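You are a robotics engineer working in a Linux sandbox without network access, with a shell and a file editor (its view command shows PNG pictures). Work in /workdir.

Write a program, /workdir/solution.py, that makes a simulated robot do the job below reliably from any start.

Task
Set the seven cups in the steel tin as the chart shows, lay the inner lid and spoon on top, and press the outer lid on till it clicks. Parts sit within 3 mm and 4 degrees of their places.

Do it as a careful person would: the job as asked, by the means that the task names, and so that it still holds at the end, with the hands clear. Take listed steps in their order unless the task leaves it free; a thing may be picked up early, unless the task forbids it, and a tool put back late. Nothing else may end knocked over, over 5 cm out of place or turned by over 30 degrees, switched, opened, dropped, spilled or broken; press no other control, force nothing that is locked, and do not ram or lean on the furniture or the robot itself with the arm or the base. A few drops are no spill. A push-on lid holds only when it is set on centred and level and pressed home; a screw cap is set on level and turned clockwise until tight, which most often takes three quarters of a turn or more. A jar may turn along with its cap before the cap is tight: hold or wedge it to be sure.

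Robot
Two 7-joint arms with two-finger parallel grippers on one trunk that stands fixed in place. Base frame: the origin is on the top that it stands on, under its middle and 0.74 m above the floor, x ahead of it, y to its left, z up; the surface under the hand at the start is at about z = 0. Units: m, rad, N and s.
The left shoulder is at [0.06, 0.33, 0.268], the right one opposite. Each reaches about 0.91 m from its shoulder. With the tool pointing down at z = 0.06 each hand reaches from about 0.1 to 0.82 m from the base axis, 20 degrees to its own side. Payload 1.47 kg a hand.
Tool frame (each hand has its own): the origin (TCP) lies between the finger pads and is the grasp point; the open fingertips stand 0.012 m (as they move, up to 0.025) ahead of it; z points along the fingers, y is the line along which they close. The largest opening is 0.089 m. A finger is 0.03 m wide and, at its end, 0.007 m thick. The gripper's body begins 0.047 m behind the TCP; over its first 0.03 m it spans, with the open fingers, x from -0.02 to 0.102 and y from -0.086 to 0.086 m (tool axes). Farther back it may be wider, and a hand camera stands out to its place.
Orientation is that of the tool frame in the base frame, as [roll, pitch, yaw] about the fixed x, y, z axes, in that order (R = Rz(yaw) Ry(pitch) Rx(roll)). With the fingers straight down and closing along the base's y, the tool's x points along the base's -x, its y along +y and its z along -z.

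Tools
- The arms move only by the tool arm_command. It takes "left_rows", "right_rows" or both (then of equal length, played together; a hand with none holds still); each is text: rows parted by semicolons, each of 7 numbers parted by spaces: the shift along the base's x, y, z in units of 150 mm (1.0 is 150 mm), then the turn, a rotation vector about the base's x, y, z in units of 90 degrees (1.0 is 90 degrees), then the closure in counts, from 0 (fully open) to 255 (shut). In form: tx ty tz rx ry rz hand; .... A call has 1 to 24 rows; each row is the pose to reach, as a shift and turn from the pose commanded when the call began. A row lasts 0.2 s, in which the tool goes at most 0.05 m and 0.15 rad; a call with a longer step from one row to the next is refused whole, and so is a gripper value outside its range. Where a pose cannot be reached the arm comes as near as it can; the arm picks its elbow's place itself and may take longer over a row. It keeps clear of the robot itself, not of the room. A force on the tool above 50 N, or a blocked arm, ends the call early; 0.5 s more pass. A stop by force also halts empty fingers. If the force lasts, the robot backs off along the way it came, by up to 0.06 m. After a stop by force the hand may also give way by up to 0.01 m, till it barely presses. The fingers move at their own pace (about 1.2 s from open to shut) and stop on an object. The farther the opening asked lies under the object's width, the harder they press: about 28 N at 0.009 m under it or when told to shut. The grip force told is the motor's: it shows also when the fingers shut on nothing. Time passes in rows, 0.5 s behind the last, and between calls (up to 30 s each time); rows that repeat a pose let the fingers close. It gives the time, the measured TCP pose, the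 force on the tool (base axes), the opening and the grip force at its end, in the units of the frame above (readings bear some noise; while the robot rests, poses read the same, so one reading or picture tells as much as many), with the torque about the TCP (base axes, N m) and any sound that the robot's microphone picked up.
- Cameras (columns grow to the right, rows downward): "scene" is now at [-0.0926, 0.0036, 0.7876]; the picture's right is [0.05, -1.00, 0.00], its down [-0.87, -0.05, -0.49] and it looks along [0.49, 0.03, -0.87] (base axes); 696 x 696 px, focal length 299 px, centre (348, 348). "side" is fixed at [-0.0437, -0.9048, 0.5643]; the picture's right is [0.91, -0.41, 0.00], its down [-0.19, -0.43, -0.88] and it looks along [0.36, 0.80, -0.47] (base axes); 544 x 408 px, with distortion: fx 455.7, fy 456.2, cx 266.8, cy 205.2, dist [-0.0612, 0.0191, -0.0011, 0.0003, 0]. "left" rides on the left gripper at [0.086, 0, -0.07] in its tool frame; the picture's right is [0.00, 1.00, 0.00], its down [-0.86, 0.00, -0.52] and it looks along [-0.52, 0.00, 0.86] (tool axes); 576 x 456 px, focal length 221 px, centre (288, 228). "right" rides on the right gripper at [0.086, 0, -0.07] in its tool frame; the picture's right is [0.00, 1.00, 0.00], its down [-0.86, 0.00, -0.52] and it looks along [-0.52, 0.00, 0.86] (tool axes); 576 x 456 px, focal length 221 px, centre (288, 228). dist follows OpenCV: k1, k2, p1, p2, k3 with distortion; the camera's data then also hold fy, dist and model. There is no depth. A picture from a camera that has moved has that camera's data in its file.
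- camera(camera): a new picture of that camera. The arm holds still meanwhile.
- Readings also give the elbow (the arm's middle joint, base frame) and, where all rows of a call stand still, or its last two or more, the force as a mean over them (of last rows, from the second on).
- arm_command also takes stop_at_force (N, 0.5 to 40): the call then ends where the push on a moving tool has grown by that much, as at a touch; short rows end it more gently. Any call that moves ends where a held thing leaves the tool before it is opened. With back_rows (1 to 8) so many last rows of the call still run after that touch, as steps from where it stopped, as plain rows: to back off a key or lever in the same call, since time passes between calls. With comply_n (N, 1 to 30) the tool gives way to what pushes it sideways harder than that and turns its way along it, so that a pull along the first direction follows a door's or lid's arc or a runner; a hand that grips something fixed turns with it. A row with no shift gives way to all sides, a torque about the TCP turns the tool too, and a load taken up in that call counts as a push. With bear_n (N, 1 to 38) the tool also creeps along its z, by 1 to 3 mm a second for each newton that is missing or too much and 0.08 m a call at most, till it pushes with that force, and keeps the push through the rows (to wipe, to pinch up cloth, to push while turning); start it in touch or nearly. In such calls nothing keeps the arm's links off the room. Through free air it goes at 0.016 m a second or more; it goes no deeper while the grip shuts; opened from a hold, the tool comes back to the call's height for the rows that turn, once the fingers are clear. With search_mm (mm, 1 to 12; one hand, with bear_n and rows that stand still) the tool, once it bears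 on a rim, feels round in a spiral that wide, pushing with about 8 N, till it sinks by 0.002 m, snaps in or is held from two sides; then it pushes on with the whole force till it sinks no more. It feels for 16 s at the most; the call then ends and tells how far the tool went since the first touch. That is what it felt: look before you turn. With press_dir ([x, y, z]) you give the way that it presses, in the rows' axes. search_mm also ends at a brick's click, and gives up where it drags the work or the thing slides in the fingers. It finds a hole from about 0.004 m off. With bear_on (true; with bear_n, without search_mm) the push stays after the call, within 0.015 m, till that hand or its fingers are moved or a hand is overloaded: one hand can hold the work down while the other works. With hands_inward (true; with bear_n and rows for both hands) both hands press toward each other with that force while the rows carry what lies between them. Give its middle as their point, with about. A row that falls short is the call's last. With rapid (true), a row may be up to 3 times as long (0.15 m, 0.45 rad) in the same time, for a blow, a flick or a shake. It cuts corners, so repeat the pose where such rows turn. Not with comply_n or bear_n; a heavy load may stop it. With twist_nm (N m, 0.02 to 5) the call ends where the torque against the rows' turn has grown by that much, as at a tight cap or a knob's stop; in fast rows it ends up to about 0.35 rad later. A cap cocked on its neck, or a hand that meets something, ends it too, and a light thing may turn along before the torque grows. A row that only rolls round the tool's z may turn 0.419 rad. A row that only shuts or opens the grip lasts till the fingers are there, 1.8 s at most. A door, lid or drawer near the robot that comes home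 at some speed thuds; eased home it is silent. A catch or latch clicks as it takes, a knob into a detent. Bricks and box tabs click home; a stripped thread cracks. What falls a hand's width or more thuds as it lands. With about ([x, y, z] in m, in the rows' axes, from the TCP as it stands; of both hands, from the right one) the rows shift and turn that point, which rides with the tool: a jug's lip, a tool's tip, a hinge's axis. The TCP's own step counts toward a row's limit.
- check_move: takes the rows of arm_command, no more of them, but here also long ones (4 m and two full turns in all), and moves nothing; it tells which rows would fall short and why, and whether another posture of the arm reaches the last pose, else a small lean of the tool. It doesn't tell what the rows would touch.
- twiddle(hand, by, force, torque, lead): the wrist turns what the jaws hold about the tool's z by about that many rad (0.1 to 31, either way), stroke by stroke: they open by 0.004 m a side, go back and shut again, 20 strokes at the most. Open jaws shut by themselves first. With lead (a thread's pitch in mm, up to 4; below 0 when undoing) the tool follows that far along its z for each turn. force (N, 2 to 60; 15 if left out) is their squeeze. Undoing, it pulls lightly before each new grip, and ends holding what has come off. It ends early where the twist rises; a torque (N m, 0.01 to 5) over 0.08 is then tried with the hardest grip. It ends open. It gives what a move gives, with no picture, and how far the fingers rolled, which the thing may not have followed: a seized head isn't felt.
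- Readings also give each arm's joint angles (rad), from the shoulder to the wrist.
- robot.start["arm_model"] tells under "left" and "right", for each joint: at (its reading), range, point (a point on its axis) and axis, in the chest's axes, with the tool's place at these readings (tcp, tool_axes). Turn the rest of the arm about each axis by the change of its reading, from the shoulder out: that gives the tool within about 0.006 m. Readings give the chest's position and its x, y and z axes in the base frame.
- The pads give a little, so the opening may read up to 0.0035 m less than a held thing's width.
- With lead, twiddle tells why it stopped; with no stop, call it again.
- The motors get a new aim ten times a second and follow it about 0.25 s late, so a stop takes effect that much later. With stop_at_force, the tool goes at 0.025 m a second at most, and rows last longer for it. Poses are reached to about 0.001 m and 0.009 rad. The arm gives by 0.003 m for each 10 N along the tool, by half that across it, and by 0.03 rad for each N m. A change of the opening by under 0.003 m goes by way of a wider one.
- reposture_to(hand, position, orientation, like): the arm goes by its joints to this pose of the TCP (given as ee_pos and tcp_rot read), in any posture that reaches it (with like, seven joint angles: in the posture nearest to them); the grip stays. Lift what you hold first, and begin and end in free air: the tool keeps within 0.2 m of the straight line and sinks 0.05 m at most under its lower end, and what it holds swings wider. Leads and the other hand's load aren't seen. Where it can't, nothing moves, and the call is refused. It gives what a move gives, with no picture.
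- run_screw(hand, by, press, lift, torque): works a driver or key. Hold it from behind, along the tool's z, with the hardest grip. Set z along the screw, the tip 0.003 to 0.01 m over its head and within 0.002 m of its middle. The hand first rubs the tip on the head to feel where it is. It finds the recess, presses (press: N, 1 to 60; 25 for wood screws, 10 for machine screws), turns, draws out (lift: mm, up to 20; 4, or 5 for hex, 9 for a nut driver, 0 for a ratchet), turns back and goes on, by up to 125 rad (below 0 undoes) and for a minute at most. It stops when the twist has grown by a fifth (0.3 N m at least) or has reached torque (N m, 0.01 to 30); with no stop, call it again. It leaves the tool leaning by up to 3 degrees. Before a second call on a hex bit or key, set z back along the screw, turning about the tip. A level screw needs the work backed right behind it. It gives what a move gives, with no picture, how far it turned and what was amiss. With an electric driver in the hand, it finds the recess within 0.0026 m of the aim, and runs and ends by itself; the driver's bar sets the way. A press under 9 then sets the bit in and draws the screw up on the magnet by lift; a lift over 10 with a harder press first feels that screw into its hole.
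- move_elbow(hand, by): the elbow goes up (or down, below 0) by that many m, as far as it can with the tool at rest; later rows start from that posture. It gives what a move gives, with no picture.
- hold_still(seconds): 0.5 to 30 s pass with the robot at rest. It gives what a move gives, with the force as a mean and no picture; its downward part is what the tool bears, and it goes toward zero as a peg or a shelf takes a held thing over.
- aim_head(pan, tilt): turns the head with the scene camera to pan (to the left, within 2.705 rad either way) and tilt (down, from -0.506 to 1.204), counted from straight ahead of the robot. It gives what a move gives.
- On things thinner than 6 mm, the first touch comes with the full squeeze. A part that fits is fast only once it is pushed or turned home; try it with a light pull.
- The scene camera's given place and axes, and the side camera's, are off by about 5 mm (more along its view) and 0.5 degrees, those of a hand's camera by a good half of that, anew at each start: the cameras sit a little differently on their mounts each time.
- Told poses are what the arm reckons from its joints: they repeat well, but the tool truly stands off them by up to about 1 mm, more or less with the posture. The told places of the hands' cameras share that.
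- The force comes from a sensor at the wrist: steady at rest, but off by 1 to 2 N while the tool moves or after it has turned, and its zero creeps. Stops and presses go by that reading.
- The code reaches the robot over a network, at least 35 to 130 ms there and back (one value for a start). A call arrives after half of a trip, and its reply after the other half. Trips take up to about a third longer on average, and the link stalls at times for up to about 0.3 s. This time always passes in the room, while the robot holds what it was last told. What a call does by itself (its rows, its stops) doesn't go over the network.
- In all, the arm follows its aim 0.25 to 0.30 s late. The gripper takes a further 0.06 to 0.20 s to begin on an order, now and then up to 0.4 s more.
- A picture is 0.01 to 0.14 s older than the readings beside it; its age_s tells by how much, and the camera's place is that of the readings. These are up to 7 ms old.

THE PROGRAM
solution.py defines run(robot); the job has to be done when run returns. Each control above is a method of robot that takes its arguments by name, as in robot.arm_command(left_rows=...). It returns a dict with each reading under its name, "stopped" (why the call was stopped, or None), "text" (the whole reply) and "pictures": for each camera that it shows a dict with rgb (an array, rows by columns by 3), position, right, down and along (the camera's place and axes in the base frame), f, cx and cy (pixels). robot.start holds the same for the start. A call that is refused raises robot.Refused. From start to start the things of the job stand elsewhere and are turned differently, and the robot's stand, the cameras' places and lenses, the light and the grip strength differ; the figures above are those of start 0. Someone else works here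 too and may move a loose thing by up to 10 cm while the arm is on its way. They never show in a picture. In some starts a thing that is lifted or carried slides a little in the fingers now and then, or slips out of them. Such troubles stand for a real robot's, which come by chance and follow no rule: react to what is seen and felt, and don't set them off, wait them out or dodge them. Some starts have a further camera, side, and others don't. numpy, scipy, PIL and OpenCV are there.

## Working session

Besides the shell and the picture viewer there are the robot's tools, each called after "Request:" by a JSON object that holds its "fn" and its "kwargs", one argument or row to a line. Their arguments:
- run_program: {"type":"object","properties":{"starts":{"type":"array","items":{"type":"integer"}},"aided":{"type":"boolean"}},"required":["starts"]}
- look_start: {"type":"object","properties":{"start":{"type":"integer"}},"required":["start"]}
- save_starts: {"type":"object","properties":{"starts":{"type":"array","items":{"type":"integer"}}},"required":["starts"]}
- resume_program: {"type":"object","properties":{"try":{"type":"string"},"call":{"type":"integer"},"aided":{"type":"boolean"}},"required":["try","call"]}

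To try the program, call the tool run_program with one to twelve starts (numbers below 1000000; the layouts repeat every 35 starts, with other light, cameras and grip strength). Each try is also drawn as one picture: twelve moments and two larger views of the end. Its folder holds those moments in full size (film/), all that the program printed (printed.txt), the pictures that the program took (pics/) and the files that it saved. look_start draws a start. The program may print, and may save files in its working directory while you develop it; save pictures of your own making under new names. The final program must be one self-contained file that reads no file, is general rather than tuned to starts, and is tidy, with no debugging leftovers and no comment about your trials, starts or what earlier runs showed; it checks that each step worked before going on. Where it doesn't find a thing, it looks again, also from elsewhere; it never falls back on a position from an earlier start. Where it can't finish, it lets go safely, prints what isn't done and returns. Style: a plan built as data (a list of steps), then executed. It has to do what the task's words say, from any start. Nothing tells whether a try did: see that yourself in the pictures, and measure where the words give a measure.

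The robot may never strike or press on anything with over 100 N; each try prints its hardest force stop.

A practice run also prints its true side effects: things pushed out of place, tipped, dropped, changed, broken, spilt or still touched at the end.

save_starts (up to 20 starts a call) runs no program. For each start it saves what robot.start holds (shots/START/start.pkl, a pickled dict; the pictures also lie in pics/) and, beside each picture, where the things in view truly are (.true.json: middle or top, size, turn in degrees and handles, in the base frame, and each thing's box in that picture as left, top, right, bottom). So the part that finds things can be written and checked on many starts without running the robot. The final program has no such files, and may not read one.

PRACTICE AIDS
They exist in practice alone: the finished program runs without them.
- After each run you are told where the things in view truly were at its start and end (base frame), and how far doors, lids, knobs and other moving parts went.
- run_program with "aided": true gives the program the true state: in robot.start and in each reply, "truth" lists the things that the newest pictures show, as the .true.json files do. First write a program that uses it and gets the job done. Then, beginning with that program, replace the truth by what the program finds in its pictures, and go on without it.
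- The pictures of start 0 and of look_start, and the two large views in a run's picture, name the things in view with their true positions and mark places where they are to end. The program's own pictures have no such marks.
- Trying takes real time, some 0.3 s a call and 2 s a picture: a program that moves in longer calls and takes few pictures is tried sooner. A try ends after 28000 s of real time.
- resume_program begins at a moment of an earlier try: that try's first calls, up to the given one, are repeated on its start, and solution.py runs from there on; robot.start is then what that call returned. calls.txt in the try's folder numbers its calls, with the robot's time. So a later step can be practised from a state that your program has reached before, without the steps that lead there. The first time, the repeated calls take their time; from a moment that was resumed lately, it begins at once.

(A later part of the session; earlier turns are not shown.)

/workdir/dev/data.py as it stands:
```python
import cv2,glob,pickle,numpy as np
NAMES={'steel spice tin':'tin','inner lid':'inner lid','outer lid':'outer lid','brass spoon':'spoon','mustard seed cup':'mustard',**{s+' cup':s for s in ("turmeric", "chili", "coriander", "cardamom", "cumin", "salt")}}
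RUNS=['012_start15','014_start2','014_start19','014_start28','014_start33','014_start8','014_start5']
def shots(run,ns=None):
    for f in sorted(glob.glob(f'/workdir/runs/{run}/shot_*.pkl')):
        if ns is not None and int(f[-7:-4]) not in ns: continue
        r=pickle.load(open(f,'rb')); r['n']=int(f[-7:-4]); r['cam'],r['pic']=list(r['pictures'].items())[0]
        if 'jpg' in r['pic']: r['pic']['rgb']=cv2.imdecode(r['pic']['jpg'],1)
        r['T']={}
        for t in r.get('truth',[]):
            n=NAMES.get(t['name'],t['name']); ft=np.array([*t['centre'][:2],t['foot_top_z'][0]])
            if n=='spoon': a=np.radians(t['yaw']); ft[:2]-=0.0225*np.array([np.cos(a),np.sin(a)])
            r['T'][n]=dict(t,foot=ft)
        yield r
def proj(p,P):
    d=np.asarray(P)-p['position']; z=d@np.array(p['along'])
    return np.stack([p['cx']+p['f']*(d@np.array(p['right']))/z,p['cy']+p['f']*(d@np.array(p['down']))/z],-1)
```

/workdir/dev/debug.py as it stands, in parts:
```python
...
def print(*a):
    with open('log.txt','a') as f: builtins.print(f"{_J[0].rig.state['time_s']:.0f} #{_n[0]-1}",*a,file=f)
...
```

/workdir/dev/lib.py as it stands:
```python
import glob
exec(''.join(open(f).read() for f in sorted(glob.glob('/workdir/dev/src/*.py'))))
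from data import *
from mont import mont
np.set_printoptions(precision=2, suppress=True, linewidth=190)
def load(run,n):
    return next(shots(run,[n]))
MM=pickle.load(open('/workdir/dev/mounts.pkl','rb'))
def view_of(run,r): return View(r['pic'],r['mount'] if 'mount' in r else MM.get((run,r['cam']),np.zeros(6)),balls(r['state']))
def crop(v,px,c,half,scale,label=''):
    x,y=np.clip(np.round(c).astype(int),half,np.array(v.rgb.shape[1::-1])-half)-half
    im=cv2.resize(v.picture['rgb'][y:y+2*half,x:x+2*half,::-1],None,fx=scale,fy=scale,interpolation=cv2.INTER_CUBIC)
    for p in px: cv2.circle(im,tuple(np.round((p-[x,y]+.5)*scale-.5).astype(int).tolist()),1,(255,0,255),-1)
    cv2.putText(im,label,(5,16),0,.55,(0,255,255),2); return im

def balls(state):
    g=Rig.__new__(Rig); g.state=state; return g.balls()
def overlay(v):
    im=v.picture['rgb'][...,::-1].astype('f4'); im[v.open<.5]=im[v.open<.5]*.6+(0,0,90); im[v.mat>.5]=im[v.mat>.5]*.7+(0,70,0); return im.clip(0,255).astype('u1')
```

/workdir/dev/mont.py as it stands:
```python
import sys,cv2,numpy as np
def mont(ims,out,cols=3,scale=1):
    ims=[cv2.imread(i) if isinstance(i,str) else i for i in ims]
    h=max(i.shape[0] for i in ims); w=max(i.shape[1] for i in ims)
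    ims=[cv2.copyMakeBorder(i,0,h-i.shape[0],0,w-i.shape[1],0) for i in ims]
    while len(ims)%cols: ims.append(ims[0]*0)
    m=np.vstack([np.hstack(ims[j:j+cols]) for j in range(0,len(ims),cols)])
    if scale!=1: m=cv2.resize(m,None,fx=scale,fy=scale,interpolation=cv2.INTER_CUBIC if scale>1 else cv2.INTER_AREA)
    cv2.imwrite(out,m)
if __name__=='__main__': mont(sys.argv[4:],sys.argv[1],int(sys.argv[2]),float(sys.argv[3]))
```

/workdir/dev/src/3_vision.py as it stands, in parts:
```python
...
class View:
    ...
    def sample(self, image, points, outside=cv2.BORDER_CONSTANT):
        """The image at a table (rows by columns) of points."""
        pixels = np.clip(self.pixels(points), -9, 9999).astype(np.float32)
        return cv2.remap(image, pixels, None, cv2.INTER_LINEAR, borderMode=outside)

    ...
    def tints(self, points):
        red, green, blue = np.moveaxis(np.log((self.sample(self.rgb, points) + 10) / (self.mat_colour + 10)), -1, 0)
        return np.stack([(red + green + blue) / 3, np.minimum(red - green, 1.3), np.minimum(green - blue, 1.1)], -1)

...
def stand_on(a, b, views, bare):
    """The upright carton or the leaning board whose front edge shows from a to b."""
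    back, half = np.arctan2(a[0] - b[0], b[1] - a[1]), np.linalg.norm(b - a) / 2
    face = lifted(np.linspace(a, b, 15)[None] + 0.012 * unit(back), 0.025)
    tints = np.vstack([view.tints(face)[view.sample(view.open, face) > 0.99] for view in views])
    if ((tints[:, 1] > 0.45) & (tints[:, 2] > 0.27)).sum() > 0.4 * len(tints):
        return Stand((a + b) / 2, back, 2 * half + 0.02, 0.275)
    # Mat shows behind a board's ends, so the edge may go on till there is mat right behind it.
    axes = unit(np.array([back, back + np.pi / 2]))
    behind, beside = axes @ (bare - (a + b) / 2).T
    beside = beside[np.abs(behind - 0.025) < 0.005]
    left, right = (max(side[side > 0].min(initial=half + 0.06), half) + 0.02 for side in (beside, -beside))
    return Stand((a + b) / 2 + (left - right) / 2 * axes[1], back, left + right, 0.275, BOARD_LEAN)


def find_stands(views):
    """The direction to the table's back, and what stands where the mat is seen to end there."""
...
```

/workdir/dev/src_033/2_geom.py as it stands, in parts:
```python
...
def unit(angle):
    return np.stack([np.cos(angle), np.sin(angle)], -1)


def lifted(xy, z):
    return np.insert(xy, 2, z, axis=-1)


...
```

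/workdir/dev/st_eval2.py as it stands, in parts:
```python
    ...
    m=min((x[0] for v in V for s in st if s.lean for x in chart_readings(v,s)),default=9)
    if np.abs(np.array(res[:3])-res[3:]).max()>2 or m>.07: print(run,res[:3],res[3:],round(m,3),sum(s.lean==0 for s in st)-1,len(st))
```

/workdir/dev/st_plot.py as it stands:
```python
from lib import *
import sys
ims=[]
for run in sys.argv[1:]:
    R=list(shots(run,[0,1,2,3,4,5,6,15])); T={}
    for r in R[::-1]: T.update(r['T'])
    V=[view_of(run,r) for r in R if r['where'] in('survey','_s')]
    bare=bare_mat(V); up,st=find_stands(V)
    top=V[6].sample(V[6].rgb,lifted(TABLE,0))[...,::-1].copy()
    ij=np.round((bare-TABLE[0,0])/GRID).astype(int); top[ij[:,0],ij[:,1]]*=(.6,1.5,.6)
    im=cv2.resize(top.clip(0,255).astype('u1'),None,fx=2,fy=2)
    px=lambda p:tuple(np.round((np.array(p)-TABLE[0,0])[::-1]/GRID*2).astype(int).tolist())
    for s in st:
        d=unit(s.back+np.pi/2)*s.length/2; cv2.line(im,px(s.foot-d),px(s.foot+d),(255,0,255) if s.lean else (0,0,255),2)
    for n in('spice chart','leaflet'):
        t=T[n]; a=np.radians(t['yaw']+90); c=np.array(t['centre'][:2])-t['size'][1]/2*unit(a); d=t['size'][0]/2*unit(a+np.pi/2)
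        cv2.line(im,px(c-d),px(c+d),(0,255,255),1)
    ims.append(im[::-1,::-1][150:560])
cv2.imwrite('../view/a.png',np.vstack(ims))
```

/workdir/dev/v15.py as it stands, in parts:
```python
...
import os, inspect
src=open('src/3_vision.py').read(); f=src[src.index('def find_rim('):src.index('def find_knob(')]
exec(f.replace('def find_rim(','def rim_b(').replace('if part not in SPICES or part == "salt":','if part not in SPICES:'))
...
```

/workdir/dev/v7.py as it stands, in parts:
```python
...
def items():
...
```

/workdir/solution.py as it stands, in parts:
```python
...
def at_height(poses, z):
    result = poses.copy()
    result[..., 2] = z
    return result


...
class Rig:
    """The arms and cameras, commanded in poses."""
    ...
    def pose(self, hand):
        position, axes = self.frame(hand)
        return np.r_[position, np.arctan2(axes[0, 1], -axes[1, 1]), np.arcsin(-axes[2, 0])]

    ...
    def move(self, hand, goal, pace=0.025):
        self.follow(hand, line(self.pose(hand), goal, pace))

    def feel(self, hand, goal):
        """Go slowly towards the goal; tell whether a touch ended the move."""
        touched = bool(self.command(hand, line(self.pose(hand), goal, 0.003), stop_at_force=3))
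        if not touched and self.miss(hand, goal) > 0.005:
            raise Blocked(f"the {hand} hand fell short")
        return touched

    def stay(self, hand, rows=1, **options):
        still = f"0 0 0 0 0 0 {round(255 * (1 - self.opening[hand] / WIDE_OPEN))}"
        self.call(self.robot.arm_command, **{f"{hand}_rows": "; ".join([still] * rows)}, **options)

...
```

View /workdir/view/a.png

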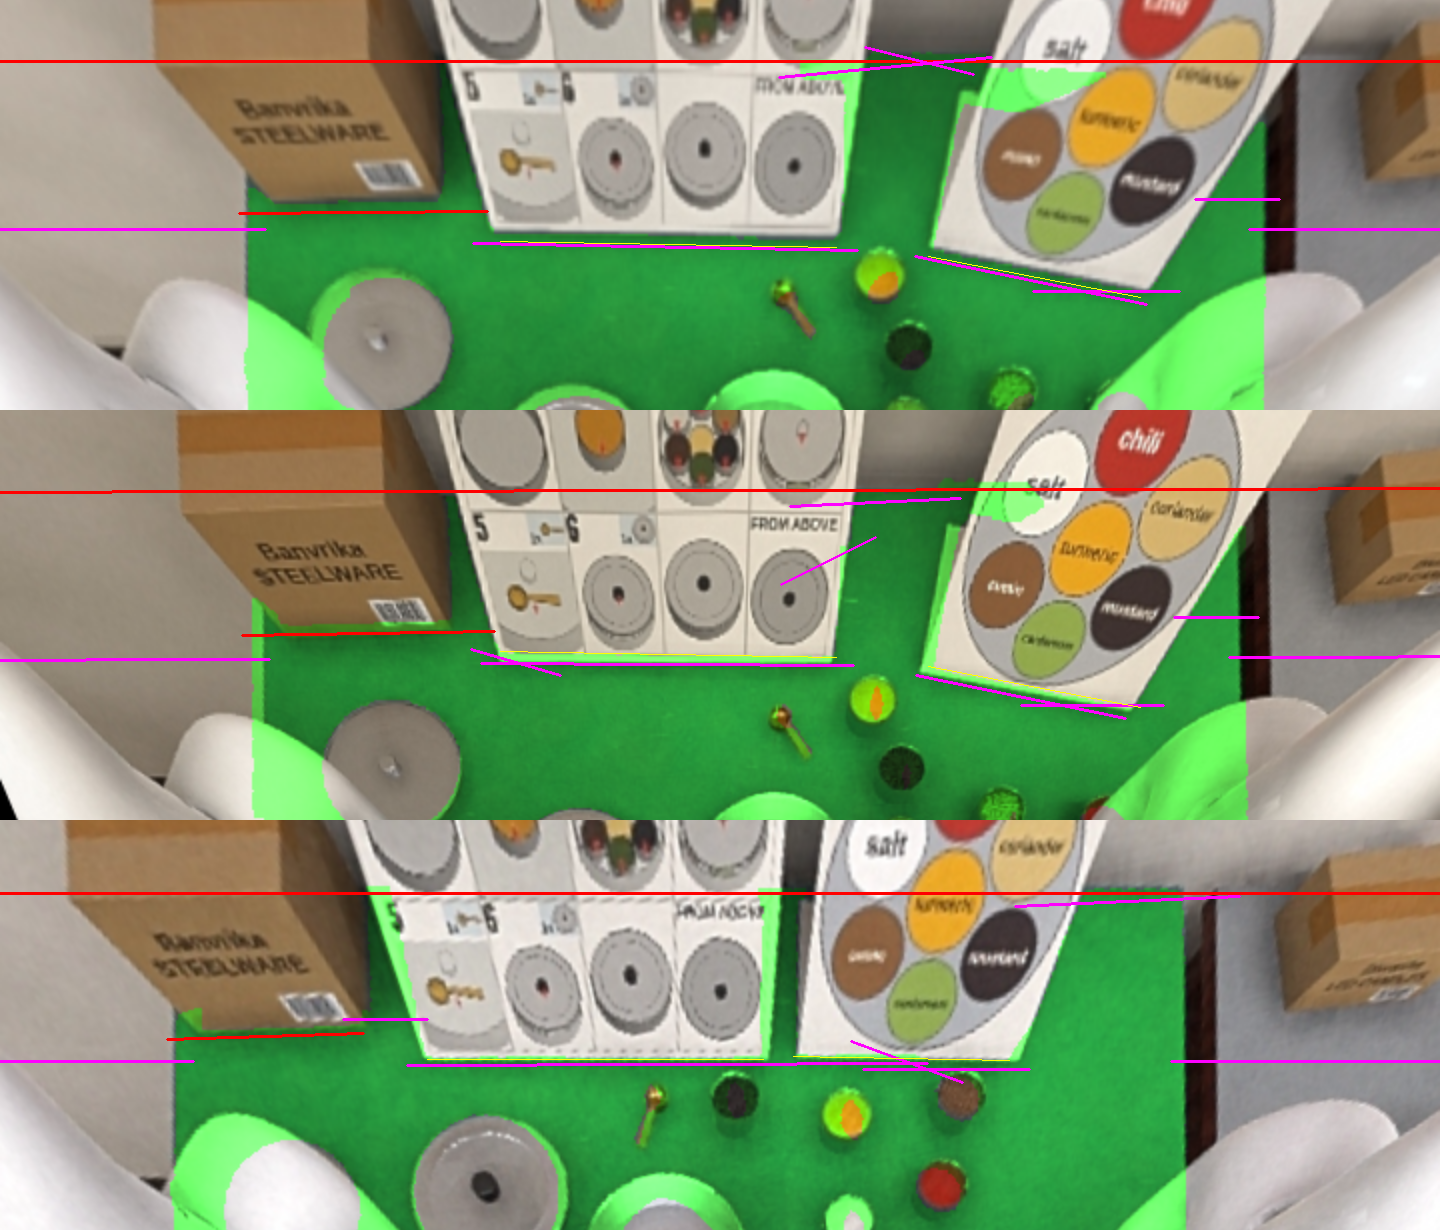

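```bash
cd /workdir/dev; ./py st_plot.py 027_start163 033_start198 027_start159
```

```text
(no output)
```

View /workdir/view/a.png

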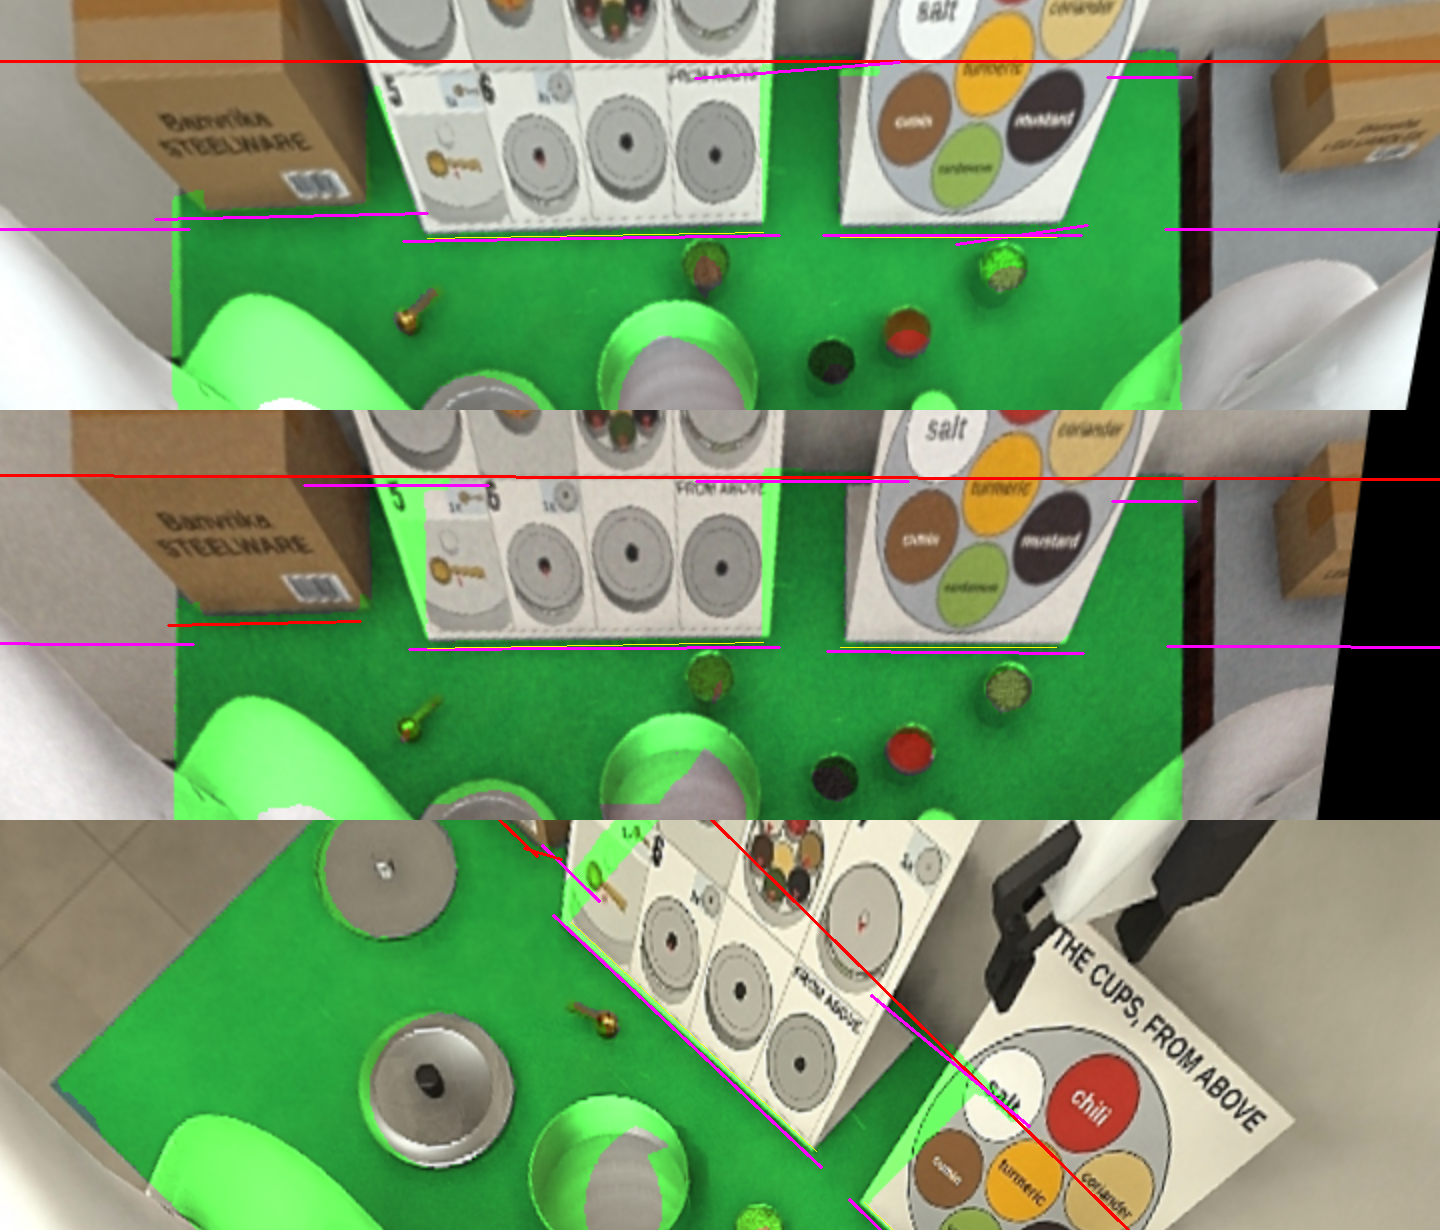

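```bash
cd /workdir/dev; cat > st_eval3.py <<'EOF'
from lib import *
import os,sys
runs=[os.path.basename(p) for p in sorted(glob.glob('/workdir/runs/02[678]*')+glob.glob('/workdir/runs/03[03]*'))]
E=[]; _so=stand_on
def stand_on(a,b,views,bare):
    back=np.arctan2(a[0]-b[0],b[1]-a[1]); sh=[]
    for z in(.012,.025,.04,.06):
        face=lifted(np.linspace(a,b,15)[None]+0.012*unit(back),z)
        t=np.vstack([v.tints(face)[v.sample(v.open,face)>.99] for v in views])
        sh.append(((t[:,1]>.45)&(t[:,2]>.27)).sum()/max(len(t),1))
    E.append((a,b,sh)); return _so(a,b,views,bare)
out={'carton':[],'chart':[],'leaflet':[],'other':[]}
for run in runs:
    R=list(shots(run,[0,1,2,3,4,5,6,15]))
    if len(R)<7: continue
    T={}
    for r in R[::-1]: T.update(r['T'])
    V=[view_of(run,r) for r in R if r['where'] in('survey','_s')]
    E.clear(); up,st=find_stands(V); L=unit(up+np.pi/2)
    if run==runs[0]: print(list(T))
    c=[t for n,t in T.items() if 'carton' in n or 'box' in n]
    for a,b,sh in E:
        lo,hi=a@L,b@L; k='other'
        for n,t in(('chart',T['spice chart']),('leaflet',T['leaflet']),*[('carton',x) for x in c]):
            m=np.array(t['centre'][:2])@L
            if min(hi,m+t['size'][0]/2)-max(lo,m-t['size'][0]/2)>.08: k=n
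        out[k].append((*sh,hi-lo,int(run.split('start')[1])))
for k,x in out.items():
    if not x: continue
    x=np.array(x); print(k,len(x)); 
    for j in range(4): print('  ',np.sort(x[:,j])[:6] if k=='carton' else np.sort(x[:,j])[::-1][:8])
x=np.array(out['other']); print(x[(x[:,4]>.1)&(x[:,4]<.4)&(x[:,:4].max(1)>.15)])
EOF
./py st_eval3.py
```

```text
['tin', 'turmeric', 'chili', 'coriander', 'mustard', 'cardamom', 'cumin', 'salt', 'inner lid', 'spoon', 'outer lid', 'leaflet', 'spice chart', 'steelware carton']Traceback (most recent call last):
  File "/workdir/dev/st_eval3.py", line 32, in <module>
    x=np.array(out['other']); print(x[(x[:,4]>.1)&(x[:,4]<.4)&(x[:,:4].max(1)>.15)])
                                       ~^^^^^
IndexError: too many indices for array: array is 1-dimensional, but 2 were indexed
```

```bash
cd /workdir/dev; sed -i 's/^out={/import lib; lib.stand_on=stand_on\nout={/' st_eval3.py; ./py st_eval3.py
```

```text
['tin', 'turmeric', 'chili', 'coriander', 'mustard', 'cardamom', 'cumin', 'salt', 'inner lid', 'spoon', 'outer lid', 'leaflet', 'spice chart', 'steelware carton']
carton 35
   [0.41 0.43 0.44 0.46 0.46 0.46]
   [0.4  0.45 0.46 0.46 0.47 0.48]
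   [0.43 0.43 0.44 0.46 0.48 0.49]
   [0.64 0.7  0.74 0.75 0.75 0.78]
chart 45
   [0. 0. 0. 0. 0. 0. 0. 0.]
   [0. 0. 0. 0. 0. 0. 0. 0.]
   [0. 0. 0. 0. 0. 0. 0. 0.]
   [0. 0. 0. 0. 0. 0. 0. 0.]
leaflet 64
   [0. 0. 0. 0. 0. 0. 0. 0.]
   [0. 0. 0. 0. 0. 0. 0. 0.]
   [0. 0. 0. 0. 0. 0. 0. 0.]
   [0.05 0.05 0.01 0.01 0.   0.   0.   0.  ]
other 303
   [0.69 0.66 0.66 0.61 0.61 0.6  0.6  0.59]
   [0.71 0.71 0.62 0.61 0.61 0.6  0.59 0.55]
   [1.   0.87 0.87 0.82 0.74 0.72 0.71 0.69]
   [1.   0.94 0.94 0.93 0.91 0.88 0.87 0.87]
[[  0.21   0.1    0.04   0.     0.12 147.  ]
 [  0.55   0.54   0.65   0.88   0.29 147.  ]
 [  0.59   0.6    0.59   0.84   0.26 148.  ]
 [  0.51   0.48   0.52   0.86   0.28 149.  ]
 [  0.61   0.52   0.53   0.78   0.29 150.  ]
 [  0.47   0.53   0.63   0.87   0.27 153.  ]
 [  0.28   0.28   0.26   0.18   0.1  157.  ]
 [  0.6    0.59   0.82   0.91   0.22 157.  ]
 [  0.32   0.33   0.33   0.27   0.11 158.  ]
 [  0.56   0.54   0.55   0.8    0.22 159.  ]
 [  0.5    0.51   0.71   0.77   0.29 161.  ]
 [  0.35   0.34   0.3    0.18   0.18 162.  ]
 [  0.19   0.16   0.12   0.     0.12 165.  ]
 [  0.47   0.51   0.52   0.77   0.29 165.  ]
 [  0.61   0.61   0.61   0.8    0.29 168.  ]
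 [  0.12   0.11   0.16   0.1    0.12 169.  ]
 [  0.59   0.62   0.62   0.83   0.28 174.  ]
 [  0.43   0.42   0.49   0.77   0.3  175.  ]
 [  0.42   0.48   0.51   0.79   0.29 176.  ]
 [  0.55   0.55   0.72   0.74   0.24 177.  ]
 [  0.18   0.2    0.18   0.17   0.13 178.  ]
 [  0.47   0.52   0.49   0.85   0.3  180.  ]
 [  0.52   0.53   0.74   0.71   0.24 177.  ]
 [  0.46   0.48   0.45   0.87   0.3  180.  ]
 [  0.6    0.51   0.55   0.85   0.28 184.  ]
 [  0.29   0.3    0.35   0.25   0.13 187.  ]
 [  0.21   0.21   0.16   0.12   0.12 190.  ]
 [  0.66   0.71   0.87   0.79   0.19 190.  ]
 [  0.15   0.18   0.16   0.15   0.11 191.  ]
 [  0.     0.1    0.13   0.16   0.14 192.  ]
 [  0.32   0.33   0.36   0.29   0.12 187.  ]
 [  0.21   0.21   0.16   0.12   0.12 190.  ]
 [  0.66   0.71   0.87   0.79   0.19 190.  ]
 [  0.33   0.31   0.33   0.31   0.11 193.  ]
 [  0.52   0.49   0.48   0.75   0.23 194.  ]
 [  0.45   0.5    0.59   0.79   0.29 196.  ]
 [  0.39   0.49   0.53   0.79   0.3  199.  ]
 [  0.49   0.49   0.51   0.78   0.3  200.  ]
 [  0.41   0.46   0.47   0.83   0.28 201.  ]]
```

```bash
cd /workdir/dev; python3 - <<'EOF'
p='src/3_vision.py'; s=open(p).read()
s=s.replace("+ 0.012 * unit(back), 0.025)","+ 0.012 * unit(back), 0.06)").replace(".sum() > 0.4 * len(tints)",".sum() > 0.35 * len(tints)")
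open(p,'w').write(s)
EOF
sed -i 's/or m>.07:/or m>.07 or sum(s.lean==0 for s in st)!=2:/' st_eval2.py; ./py st_eval2.py; for r in ../runs/033_*; do echo $r $(grep -A8 "move outer lid" $r/log.txt | head -0; grep "touch at" $r/log.txt | tail -1 | cut -c1-40; grep " press " $r/log.txt | cut -c1-70 | tr '\n' '|'); done; cat x_lid2.py x3.py
```

```text
026_start148 [(15, 23), (15, 23), (15, 23)] [(2, 22), (2, 22), (2, 22)] 0.045 1 8
026_start157 [(-4, 26), (-4, 26), (-4, 26)] [(-4, 26), (-4, 26), (-4, 26)] 0.035 2 8
027_start159 [(-7, 7), (-8, 8), (-8, 8)] [(-8, 7), (-8, 8), (-8, 8)] 0.039 3 11
027_start160 [(-9, 21), (-9, 21), (-9, 21)] [(-5, 23), (-9, 21), (-9, 21)] 0.048 1 8
027_start161 [(72, 21), (75, 21), (75, 21)] [(2, 19), (5, 19), (5, 19)] 0.05 1 11
027_start163 [(4, 30), (8, 30), (8, 30)] [(4, 30), (2, 30), (2, 30)] 0.05 1 9
027_start166 [(6, 18), (9, 12), (9, 12)] [(8, 12), (8, 13), (8, 12)] 0.04 1 10
027_start167 [(-5, 9), (-5, 9), (-5, 9)] [(-5, 9), (-5, 9), (-5, 9)] 0.032 2 9
027_start168 [(-5, 17), (-4, 17), (-4, 17)] [(-5, 17), (-5, 13), (-5, 13)] 0.034 1 9
028_start172 [(-7, 21), (-6, 21), (-6, 21)] [(-7, 21), (-5, 21), (-5, 21)] 0.036 2 11
028_start173 [(0, 25), (1, 24), (1, 30)] [(0, 25), (1, 24), (1, 30)] 0.048 2 8
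028_start176 [(15, 16), (14, 16), (14, 16)] [(-3, 16), (-3, 15), (-3, 15)] 0.038 1 8
028_start177 [(-6, 13), (-6, 13), (-6, 13)] [(-6, 13), (-6, 13), (-6, 13)] 0.048 2 9
028_start178 [(-1, 43), (-1, 43), (-1, 43)] [(-1, 46), (-1, 46), (-1, 46)] 0.028 2 8
028_start179 [(-6, 18), (-6, 18), (-6, 18)] [(-6, 18), (-6, 18), (-6, 18)] 0.028 2 8
030_start177 [(-6, 13), (-6, 13), (-6, 13)] [(-6, 13), (-6, 13), (-6, 13)] 0.048 2 9
030_start185 [(-6, 19), (-6, 19), (-6, 19)] [(-6, 17), (-3, 23), (-3, 23)] 0.053 1 9
030_start186 [(-3, 25), (-3, 25), (-3, 25)] [(-3, 25), (-3, 25), (-3, 25)] 0.051 2 7
030_start190 [(-9, 8), (-9, 8), (-9, 8)] [(-9, 8), (-9, 8), (-9, 8)] 0.028 2 9
033_start186 [(-3, 25), (-3, 25), (-3, 25)] [(-3, 25), (-3, 25), (-3, 25)] 0.053 2 7
033_start190 [(-9, 8), (-9, 8), (-9, 8)] [(-9, 8), (-9, 8), (-9, 8)] 0.029 2 9
033_start194 [(0, 11), (2, 13), (2, 13)] [(-3, 11), (-3, 13), (-3, 13)] 0.04 2 11
033_start195 [(-4, 26), (-3, 28), (-3, 28)] [(-4, 26), (-3, 28), (-3, 28)] 0.038 2 7
033_start196 [(108, 26), (108, 30), (111, 30)] [(-2, 27), (-2, 27), (-2, 27)] 0.079 1 10
033_start197 [(0, 21), (2, 21), (2, 21)] [(0, 21), (0, 21), (0, 21)] 0.058 2 9
../runs/033_start186 749 #99 touch at 1.4 stopped in row 6 751 #99 press 6 None 5.2 None|753 #99 press 14 None 13.0 None|756 #99 press 22 snap 19.8 None|
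../runs/033_start187 590 #90 touch at 1.6 stopped in row 6 593 #90 press 6 None 3.3 None|595 #90 press 14 None 13.3 None|597 #90 press 22 snap 20.1 None|
../runs/033_start190 610 #94 touch at 1.6 stopped in row 6 612 #94 press 6 None 6.0 None|614 #94 press 14 None 12.1 None|617 #94 press 22 snap 19.8 None|
../runs/033_start193 580 #84 touch at 1.5 stopped in row 6 582 #84 press 6 None 3.0 None|584 #84 press 14 None 11.9 None|587 #84 press 22 snap 20.9 None|
../runs/033_start194 664 #93 touch at 1.2 stopped in row 6 666 #93 press 6 None 4.6 None|668 #93 press 14 None 12.6 None|671 #93 press 22 snap 18.3 None|
../runs/033_start195 565 #86 touch at 1.2 stopped in row 6 567 #86 press 6 None 3.7 None|569 #86 press 14 None 11.9 None|572 #86 press 22 snap 20.4 None|
../runs/033_start196
../runs/033_start197 714 #101 touch at 1.5 stopped in row 6 717 #101 press 6 None 5.1 None|719 #101 press 14 None 11.5 None|721 #101 press 22 snap 19.3 None|
../runs/033_start198 589 #86 touch at 6.8 stopped in row 4 592 #86 press 6 None 6.3 None|594 #86 press 14 None 12.5 None|596 #86 press 22 snap 19.1 None|
../runs/033_start199 556 #88 touch at 1.6 stopped in row 6 559 #88 press 6 None 6.0 None|561 #88 press 14 None 12.3 None|563 #88 press 22 snap 20.8 None|
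../runs/033_start200 648 #93 touch at 4.4 stopped in row 5 651 #93 press 6 None 4.3 None|667 #93 press 14 search None 7.8 None|670 #93 press 22 snap 20.6 None|
../runs/033_start201 663 #98 touch at 1.7 stopped in row 6 665 #98 press 6 None 5.9 None|667 #98 press 14 None 13.6 None|670 #98 press 22 snap 21.4 None|

def _t(robot,h):
    T={t['name']:t for t in robot.camera(camera=h)['truth']}
    a,b=T['outer lid'],T.get('steel spice tin'); return np.round(np.array(a['centre'])*1000),a['tilt'],b and np.round(np.array(b['centre'])*1000)
def run(robot):
    rig=Rig(robot); np.set_printoptions(precision=1,suppress=True); h='left'
    rig.opening[h]=0; p=rig.pose(h); print(p*1000,_t(robot,h))
    def show(tag): print(tag,(rig.pose(h)-p)[:3]*1000,np.array(rig.state[h+'_tcp_rot'])*1000,rig.state[h+'_wrist_force'],rig.state.get(h+'_mean force'),rig.state[h+'_wrist_torque'],rig.state.get('heard'),rig.state['stopped'],_t(robot,h))
    show('start')
    rig.stay(h,rows=4,bear_n=5,bear_on=True); show('bear5')
    rig.call(robot.hold_still,seconds=0.5); show('still')
    rig.stay(h,rows=4,bear_n=10,bear_on=True); show('bear10')
    rig.call(robot.hold_still,seconds=0.5); show('still')
    rig.move(h,p+[0,0,.006,0,0],.003); show('up')
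    print(rig.feel(h,p-[0,0,.012,0,0])); show('feel')
    rig.stay(h,rows=8,bear_n=30,search_mm=4); show('search'); print(rig.state['text'][-900:])

def run(robot):
    rig=Rig(robot); np.set_printoptions(precision=2,suppress=True); h='right'
    rig.opening[h]=0.048; p=rig.pose(h); print(p*1000,rig.state[h+'_joint angles'],rig.state['text'][-520:-140])
    for pace in (.015,.03,.045):
        print(pace,robot.check_move(**rig.rows(h,line(p,p+[0,0,.06,0,0],pace)))['text'][:200])
    q=to_polar(h,p)+[-.02,0,.06,0,0]
    print('in',robot.check_move(**rig.rows(h,line(p,from_polar(h,q),.015)))['text'][:200])
    rig.call(robot.move_elbow,hand=h,by=0.1); print(rig.pose(h)*1000,rig.state[h+'_joint angles'],rig.state[h+'_elbow'],rig.state['text'][-520:-140])
    print(robot.check_move(**rig.rows(h,line(p,p+[0,0,.06,0,0],.015)))['text'][:200])
    rig.command(h,line(rig.pose(h),p+[0,0,.06,0,0],.045)); print(rig.pose(h)*1000,rig.state[h+'_joint angles'])
```

```bash
cd /workdir; tail -22 runs/033_start200/log.txt | cut -c1-200; tail -22 runs/033_start200/calls.txt | cut -c1-260
```

```text
606 #85   held spoon share 1.0 change [ 0.5 -0.5  0. ]  err (array([-0.2,  0.4,  0.3]), 0)
606 #85   measure tin share 0.96 err [-0.3  1.1  0. ]
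611 #86   held spoon share 1.0 change [-0.   0.2 -0. ]  err (array([-0.6,  0.6,  0.6]), 1)
611 #86   measure tin share 0.79 err [-0.3  1.2  0. ]
613 #86   touch at 0.0 stopped in row 3 (left hand): the force on the too
618 #87   measure tin share 0.99 err [-0.2  1.1  0. ]
618 #87   measure spoon share 1.0 err [-0.   0.3  0. ]
618 #87 result spoon OK [-0.1  0.4] true [-0.3  1.2]
618 #87 move outer lid left cost 0.9 lean 0.0 
621 #88   measure tin share 0.97 err [-0.7  0.9  0. ]
625 #89   measure outer lid share 0.77 err [-0.3  0.1  0. ]
629 #90   measure outer lid share 0.76 err [-0.6  0.3  0. ]
634 #91   held outer lid share 0.75 change [-0.5  0.4  0. ]  err (array([-1.3,  0.3,  0. ]), 0)
642 #92   held outer lid share 0.65 change [-0.1 -0.1 -0. ]  err (array([-1.4,  0.8,  0.3]), 0)
646 #93   held outer lid share 0.66 change [0. 0. 0.]  err (array([-0.8,  1.2, -0.1]), 0)
648 #93   touch at 4.4 stopped in row 5 (left hand): the force on the too
651 #93 press 6  None 4.3 None
667 #93 press 14 search None 7.8 None
670 #93 press 22  snap 20.6 None
676 #94 MOVED chili [414. -84.   4.] [415. -80.   4.] 0
676 #94   measure outer lid share 0.7 err [-0.4  1.  -0. ]
686 #94 real 1080
490 640.7 s arm_command
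491 641.8 s hold_still
492 641.9 s camera
493 643.0 s arm_command
494 644.7 s arm_command
495 645.8 s hold_still
496 645.8 s camera
497 646.8 s arm_command
498 648.4 s arm_command
499 650.6 s arm_command
500 667.4 s arm_command
501 669.7 s arm_command
502 671.5 s arm_command
503 673.8 s arm_command
504 674.8 s arm_command
505 675.9 s hold_still
506 675.9 s camera
507 676.8 s arm_command
508 676.9 s check_move
509 682.4 s arm_command
510 685.4 s arm_command
511 686.2 s reposture_to
```

```bash
cd /workdir/dev; cat > x4.py <<'EOF'

def _t(robot,h):
    T={t['name']:t for t in robot.camera(camera=h)['truth']}
    a,b=T['outer lid'],T.get('steel spice tin'); return np.round((np.array(a['centre'])-(b['centre'] if b else 0))*1000),a['tilt'],b and (np.round(np.array(b['centre'])*1000),b['yaw'])
def run(robot):
    rig=Rig(robot); np.set_printoptions(precision=1,suppress=True,linewidth=200); h='left'
    rig.opening[h]=0; p=rig.pose(h); print(p*1000,_t(robot,h))
    def show(tag): print('  ',tag,(rig.pose(h)-p)[:3]*1000,rig.state[h+'_wrist_force'],rig.state[h+'_wrist_torque'],rig.state.get('heard'),_t(robot,h))
    for d in((0,0),(0,-1),(1,0),(0,1),(-1,0),(0,2),(2,0),(-2,0),(0,-3)):
        q=p+np.r_[d,0,0,0]/1000; print(d)
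        rig.move(h,q,.003)
        rig.feel(h,q-[0,0,.02,0,0]); show('feel')
        for f in(6,13):
            rig.stay(h,rows=8,bear_n=f); show(f)
        rig.move(h,at_height(rig.pose(h),p[2]),.003)
EOF
cat src/*.py x4.py > ../solution.py
```

```text
(no output)
```

Request:
{"fn": "resume_program", "kwargs": {
  "try": "033_start200",
  "call": 497,
  "aided": true
}}

```text
start 200: the program ran to its end; ended at 733 s after 82 calls; force stops 0; side effects: dabba lid is still touched; picture: runs/034_start200/film.png
truly, at the start (base frame, m): steel spice tin middle [0.353, -0.085, 0.032], turned 20.0 degrees; turmeric cup middle [0.39, -0.261, 0.018], turned 146.0 degrees; chili cup middle [0.333, -0.362, 0.018], turned 149.0 degrees; coriander cup middle [0.179, -0.171, 0.018], turned 83.0 degrees; mustard seed cup middle [0.137, -0.051, 0.018], turned -94.0 degrees; cardamom cup middle [0.121, -0.444, 0.018], turned 137.0 degrees; cumin cup middle [0.18, -0.262, 0.018], turned -143.0 degrees; salt cup middle [0.355, -0.468, 0.018], turned -40.0 degrees; inner lid middle [0.311, 0.424, 0.01], turned 76.0 degrees; brass spoon middle [0.468, 0.157, 0.007], turned -68.0 degrees; outer lid middle [0.27, 0.181, 0.018], turned -91.0 degrees; spice chart middle [0.609, -0.325, 0.133], turned -90.0 degrees; leaflet middle [0.61, 0.059, 0.133], turned -91.0 degrees
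truly, at the end (base frame, m): steel spice tin middle [0.352, -0.084, 0.032], turned 19.0 degrees; turmeric cup middle [0.352, -0.084, 0.022], turned -157.0 degrees; chili cup middle [0.413, -0.084, 0.022], turned 157.0 degrees; coriander cup middle [0.381, -0.135, 0.022], turned -178.0 degrees; mustard seed cup middle [0.322, -0.135, 0.022], turned -139.0 degrees; cardamom cup middle [0.293, -0.083, 0.022], turned -154.0 degrees; cumin cup middle [0.323, -0.032, 0.022], turned 38.0 degrees; salt cup middle [0.382, -0.032, 0.022], turned 51.0 degrees; inner lid middle [0.353, -0.085, 0.05], turned 1.0 degrees; brass spoon middle [0.304, -0.084, 0.05], turned -90.0 degrees; outer lid middle [0.354, -0.088, 0.084], turned -107.0 degrees; leaflet middle [0.61, 0.059, 0.133], turned -91.0 degrees; spice chart middle [0.609, -0.325, 0.133], turned -90.0 degrees
13 [  0.4  -0.9 -11.3] [-5.2, 3.9, 10.9] [0.09, 0.07, 0.02] None (array([ 0., -1., 40.]), 0, (array([354., -85.,  32.]), 20.0))
(0, 1)
   feel [  0.4   0.5 -10. ] [0.2, -1.5, -2.0] [0.0, 0.01, 0.0] None (array([ 0.,  1., 41.]), 0, (array([354., -85.,  32.]), 20.0))
   6 [  0.7   0.2 -11.3] [-0.1, -0.1, 5.2] [0.02, 0.03, 0.0] None (array([ 1.,  0., 40.]), 0, (array([354., -85.,  32.]), 20.0))
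   13 [  0.7  -0.2 -11.4] [-1.5, 2.4, 11.7] [0.05, 0.07, -0.02] None (array([ 1.,  0., 40.]), 0, (array([354., -85.,  32.]), 20.0))
(-1, 0)
   feel [-0.4  0.7 -9.3] [0.3, 1.9, -1.3] [0.1, -0.05, 0.0] None (array([ 0., -1., 42.]), 1, (array([354., -83.,  32.]), 20.0))
   6 [ -0.1   0.1 -10.6] [-0.7, 3.7, 3.6] [0.06, 0.07, 0.02] None (array([ 0., -1., 41.]), 1, (array([354., -84.,  32.]), 20.0))
   13 [ -0.1  -0.1 -11.5] [-1.4, 7.2, 12.3] [0.18, 0.07, 0.02] None (array([ 0.,  0., 40.]), 0, (array([354., -85.,  32.]), 20.0))
(0, 2)
   feel [ 0.   2.4 -5. ] [-0.1, -0.5, -1.1] [-0.04, 0.03, 0.02] None (array([ 0.,  2., 46.]), 1, (array([354., -84.,  32.]), 20.0))
   6 [  0.    0.9 -11.8] [-2.3, -2.7, 3.6] [0.03, -0.08, -0.13] None (array([ 0.,  0., 40.]), 0, (array([354., -84.,  32.]), 20.0))
   13 [  0.2   0.6 -12.1] [-3.2, 1.3, 12.1] [0.04, 0.0, -0.08] None (array([ 0.,  0., 40.]), 0, (array([354., -84.,  32.]), 20.0))
(2, 0)
   feel [ 1.4 -0.2 -5.3] [-0.1, 0.1, -1.6] [-0.02, -0.01, 0.0] None (array([ 1., -2., 46.]), 2, (array([354., -83.,  32.]), 20.0))
   6 [ 2.3 -0.7 -6.7] [-1.4, 2.3, 5.1] [0.19, 0.15, 0.02] None (array([ 2., -2., 45.]), 3, (array([354., -83.,  32.]), 20.0))
   13 [ 2.5 -1.1 -7.2] [-2.8, 3.3, 11.7] [0.4, 0.29, 0.03] None (array([ 2., -3., 45.]), 4, (array([354., -83.,  32.]), 20.0))
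(-2, 0)
   feel [-0.8  0.9 -5.4] [2.7, 0.9, -1.1] [0.02, -0.1, -0.03] None (array([-1., -1., 46.]), 1, (array([354., -83.,  32.]), 20.0))
   6 [-1.1  0.5 -7.1] [1.8, 1.7, 3.6] [0.21, -0.2, 0.02] None (array([-1., -1., 45.]), 2, (array([354., -83.,  32.]), 20.0))
   13 [-1.4  0.3 -8.3] [-0.5, 4.8, 12.1] [0.5, -0.27, 0.06] None (array([-1., -1., 44.]), 3, (array([354., -83.,  32.]), 20.0))
(0, -3)
   feel [-0.6 -2.3 -6.3] [0.0, -0.5, 0.4] [0.09, -0.06, -0.02] None (array([ 1., -3., 45.]), 3, (array([352., -84.,  32.]), 20.0))
   6 [-0.2 -2.8 -7.2] [-0.9, 1.4, 4.2] [0.28, 0.08, 0.02] None (array([ 2., -3., 44.]), 4, (array([352., -84.,  32.]), 20.0))
   13 [-0.1 -2.9 -7.2] [-2.6, 4.8, 11.5] [0.31, 0.17, 0.02] None (array([ 2., -3., 44.]), 4, (array([352., -84.,  32.]), 19.0))
```

```bash
cd /workdir; head -12 runs/034_start200/printed.txt | cut -c1-200
```

```text
[ 354.   -84.3  104.4 -913.    -0. ] (array([ 0.,  0., 51.]), 0, (array([354., -85.,  32.]), 20.0))
(0, 0)
   feel [ -0.1  -0.2 -10.9] [-0.5, 0.3, 0.9] [0.06, 0.0, 0.01] None (array([ 0.,  0., 40.]), 0, (array([354., -85.,  32.]), 20.0))
   6 [ -0.1  -0.3 -11. ] [-1.1, 1.6, 4.6] [0.09, 0.04, 0.0] None (array([ 0.,  0., 40.]), 0, (array([354., -85.,  32.]), 20.0))
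   13 [ -0.1  -0.6 -11.1] [-2.8, 5.0, 11.6] [0.16, 0.08, -0.01] None (array([ 0.,  0., 40.]), 0, (array([354., -85.,  32.]), 20.0))
(0, -1)
   feel [ -0.5  -0.4 -10.7] [0.0, 0.0, -1.3] [0.01, -0.01, 0.01] None (array([ 0.,  0., 40.]), 0, (array([354., -85.,  32.]), 20.0))
   6 [ -0.2  -0.7 -11.2] [-2.1, 4.8, 5.2] [0.1, 0.02, 0.01] None (array([ 0., -1., 40.]), 0, (array([354., -85.,  32.]), 20.0))
   13 [  0.3  -0.8 -11.3] [-3.3, 5.8, 11.5] [0.11, 0.05, 0.04] None (array([ 0., -1., 40.]), 0, (array([354., -85.,  32.]), 20.0))
(1, 0)
   feel [ 0.2 -0.5 -9.7] [-0.5, -0.3, -1.5] [0.0, 0.02, 0.0] None (array([ 0.,  0., 41.]), 0, (array([354., -85.,  32.]), 20.0))
   6 [  0.3  -0.7 -11.2] [-3.9, 1.9, 6.0] [0.04, 0.05, 0.03] None (array([ 0.,  0., 40.]), 0, (array([354., -85.,  32.]), 20.0))
```

```bash
cd /workdir/dev; cat > x4.py <<'EOF'

def _t(robot,h):
    T={t['name']:t for t in robot.camera(camera=h)['truth']}
    a,b=T['outer lid'],T.get('steel spice tin'); return np.round((np.array(a['centre'])-(b['centre'] if b else 0))*1000).tolist(),a['tilt'],b and (np.round(np.array(b['centre'][:2])*1000).tolist(),b['yaw'])
def run(robot):
    rig=Rig(robot); np.set_printoptions(precision=1,suppress=True,linewidth=200); h='left'
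    rig.opening[h]=0; p=rig.pose(h); home=p[2]-0.0125
    def show(tag): builtins.print('  ',tag,(rig.pose(h)-p)[:3]*1000,rig.state[h+'_wrist_force'][2],rig.state[h+'_wrist_torque'][:2],rig.state.get('heard') or '',*_t(robot,h),file=open('log.txt','a'))
    for d in((2,0),(-2,0),(0,-3),(0,3),(3,2),(-3,-2),(-2,2),(2,-2),(4,0)):
        q=p+np.r_[d,0,0,0]/1000; builtins.print(d,file=open('log.txt','a'))
        for k in range(6):
            rig.move(h,q,.003)
            rig.feel(h,q-[0,0,.02,0,0])
            rig.stay(h,rows=8,bear_n=6)
            rig.stay(h,rows=8,bear_n=13); show(k)
            if rig.pose(h)[2]-home<0.003: break
            tx,ty,_=rig.state[h+'_wrist_torque']
            q[:2]+=0.0012*unit(np.arctan2(tx,-ty))
            rig.move(h,at_height(rig.pose(h),p[2]),.003)
        rig.move(h,at_height(rig.pose(h),p[2]),.003)
        p[:2]=rig.pose(h)[:2]
import builtins
EOF
cat src/*.py x4.py > ../solution.py
```

```text
(no output)
```

Request:
{"fn": "resume_program", "kwargs": {
  "try": "033_start200",
  "call": 497,
  "aided": true
}}

```text
start 200: the program ran to its end; ended at 849 s after 154 calls; force stops 0; side effects: dabba lid is still touched; picture: runs/035_start200/film.png
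truly, at the start (base frame, m): steel spice tin middle [0.353, -0.085, 0.032], turned 20.0 degrees; turmeric cup middle [0.39, -0.261, 0.018], turned 146.0 degrees; chili cup middle [0.333, -0.362, 0.018], turned 149.0 degrees; coriander cup middle [0.179, -0.171, 0.018], turned 83.0 degrees; mustard seed cup middle [0.137, -0.051, 0.018], turned -94.0 degrees; cardamom cup middle [0.121, -0.444, 0.018], turned 137.0 degrees; cumin cup middle [0.18, -0.262, 0.018], turned -143.0 degrees; salt cup middle [0.355, -0.468, 0.018], turned -40.0 degrees; inner lid middle [0.311, 0.424, 0.01], turned 76.0 degrees; brass spoon middle [0.468, 0.157, 0.007], turned -68.0 degrees; outer lid middle [0.27, 0.181, 0.018], turned -91.0 degrees; spice chart middle [0.609, -0.325, 0.133], turned -90.0 degrees; leaflet middle [0.61, 0.059, 0.133], turned -91.0 degrees
truly, at the end (base frame, m): steel spice tin middle [0.351, -0.081, 0.032], turned 20.0 degrees; outer lid middle [0.352, -0.081, 0.084], turned -108.0 degrees; leaflet middle [0.61, 0.059, 0.133], turned -91.0 degrees; spice chart middle [0.609, -0.325, 0.133], turned -90.0 degrees
```

```bash
cd /workdir; cat runs/035_start200/log.txt | cut -c1-200
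```

```text
(2, 0)
   0 [ 1.8 -1.4 -7.1] 11.5 [0.08, 0.07]  [2.0, -1.0, 44.0] 3 ([354.0, -85.0], 20.0)
   1 [  0.4   0.  -11.4] 12.3 [0.09, -0.02]  [0.0, -1.0, 40.0] 0 ([354.0, -84.0], 20.0)
(-2, 0)
   0 [ -0.5  -0.1 -11.6] 10.8 [0.07, 0.03]  [0.0, -1.0, 40.0] 0 ([354.0, -84.0], 20.0)
(0, -3)
   0 [ 0.1 -2.7 -6.7] 12.0 [0.37, 0.07]  [3.0, -4.0, 45.0] 4 ([352.0, -84.0], 20.0)
   1 [-0.2 -2.1 -7. ] 11.2 [0.18, 0.23]  [2.0, -3.0, 44.0] 4 ([352.0, -84.0], 20.0)
   2 [-0.7 -1.4 -7.8] 11.2 [0.13, 0.07]  [1.0, -1.0, 44.0] 3 ([353.0, -85.0], 20.0)
   3 [ -1.8   0.1 -11.4] 11.5 [0.09, 0.1]  [0.0, 0.0, 40.0] 0 ([353.0, -85.0], 20.0)
(0, 3)
   0 [  0.4   1.8 -11.6] 10.7 [0.05, 0.05]  [0.0, 0.0, 40.0] 0 ([353.0, -84.0], 20.0)
(3, 2)
   0 [ 2.6  0.3 -6.9] 10.8 [0.0, 0.56]  [2.0, 0.0, 45.0] 3 ([353.0, -83.0], 20.0)
   1 [ 1.8  0.9 -8.2] 9.2 [0.17, 0.32]  [1.0, 1.0, 43.0] 3 ([353.0, -83.0], 20.0)
   2 [  1.    1.9 -12.2] 12.3 [0.18, 0.01]  [0.0, 0.0, 40.0] 0 ([354.0, -81.0], 20.0)
(-3, -2)
   0 [-3.1 -2.9 -6.6] 11.1 [0.42, -0.15]  [-2.0, -3.0, 45.0] 2 ([354.0, -81.0], 20.0)
   1 [ -1.2  -0.6 -12.4] 11.1 [0.05, 0.08]  [0.0, -1.0, 40.0] 0 ([354.0, -81.0], 20.0)
(-2, 2)
   0 [ -1.4   0.4 -12.3] 12.1 [0.09, -0.03]  [0.0, -1.0, 40.0] 0 ([352.0, -81.0], 20.0)
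(2, -2)
   0 [ 3.2 -2.9 -6.3] 10.7 [0.37, 0.38]  [4.0, -4.0, 45.0] 4 ([351.0, -80.0], 20.0)
   1 [ 1.5 -2.  -6.9] 11.0 [0.35, 0.31]  [2.0, -4.0, 45.0] 4 ([351.0, -80.0], 20.0)
   2 [ 1.  -1.  -7.5] 11.2 [0.25, 0.26]  [2.0, -3.0, 44.0] 4 ([351.0, -80.0], 20.0)
   3 [ -0.6   0.7 -11.7] 11.5 [0.09, 0.08]  [0.0, -1.0, 40.0] 0 ([351.0, -80.0], 20.0)
(4, 0)
   0 [ 4.8 -1.5 -6.3] 11.2 [0.06, 0.57]  [5.0, -1.0, 45.0] 3 ([351.0, -81.0], 20.0)
   1 [ 2.8 -1.  -7.1] 10.0 [0.18, 0.39]  [3.0, -1.0, 45.0] 3 ([351.0, -81.0], 20.0)
   2 [ 2.4 -0.4 -7.5] 13.1 [0.01, 0.59]  [3.0, 0.0, 44.0] 3 ([351.0, -81.0], 20.0)
   3 [ -0.1  -0.6 -11.9] 12.2 [0.11, -0.02]  [0.0, 0.0, 40.0] 0 ([352.0, -81.0], 20.0)
```

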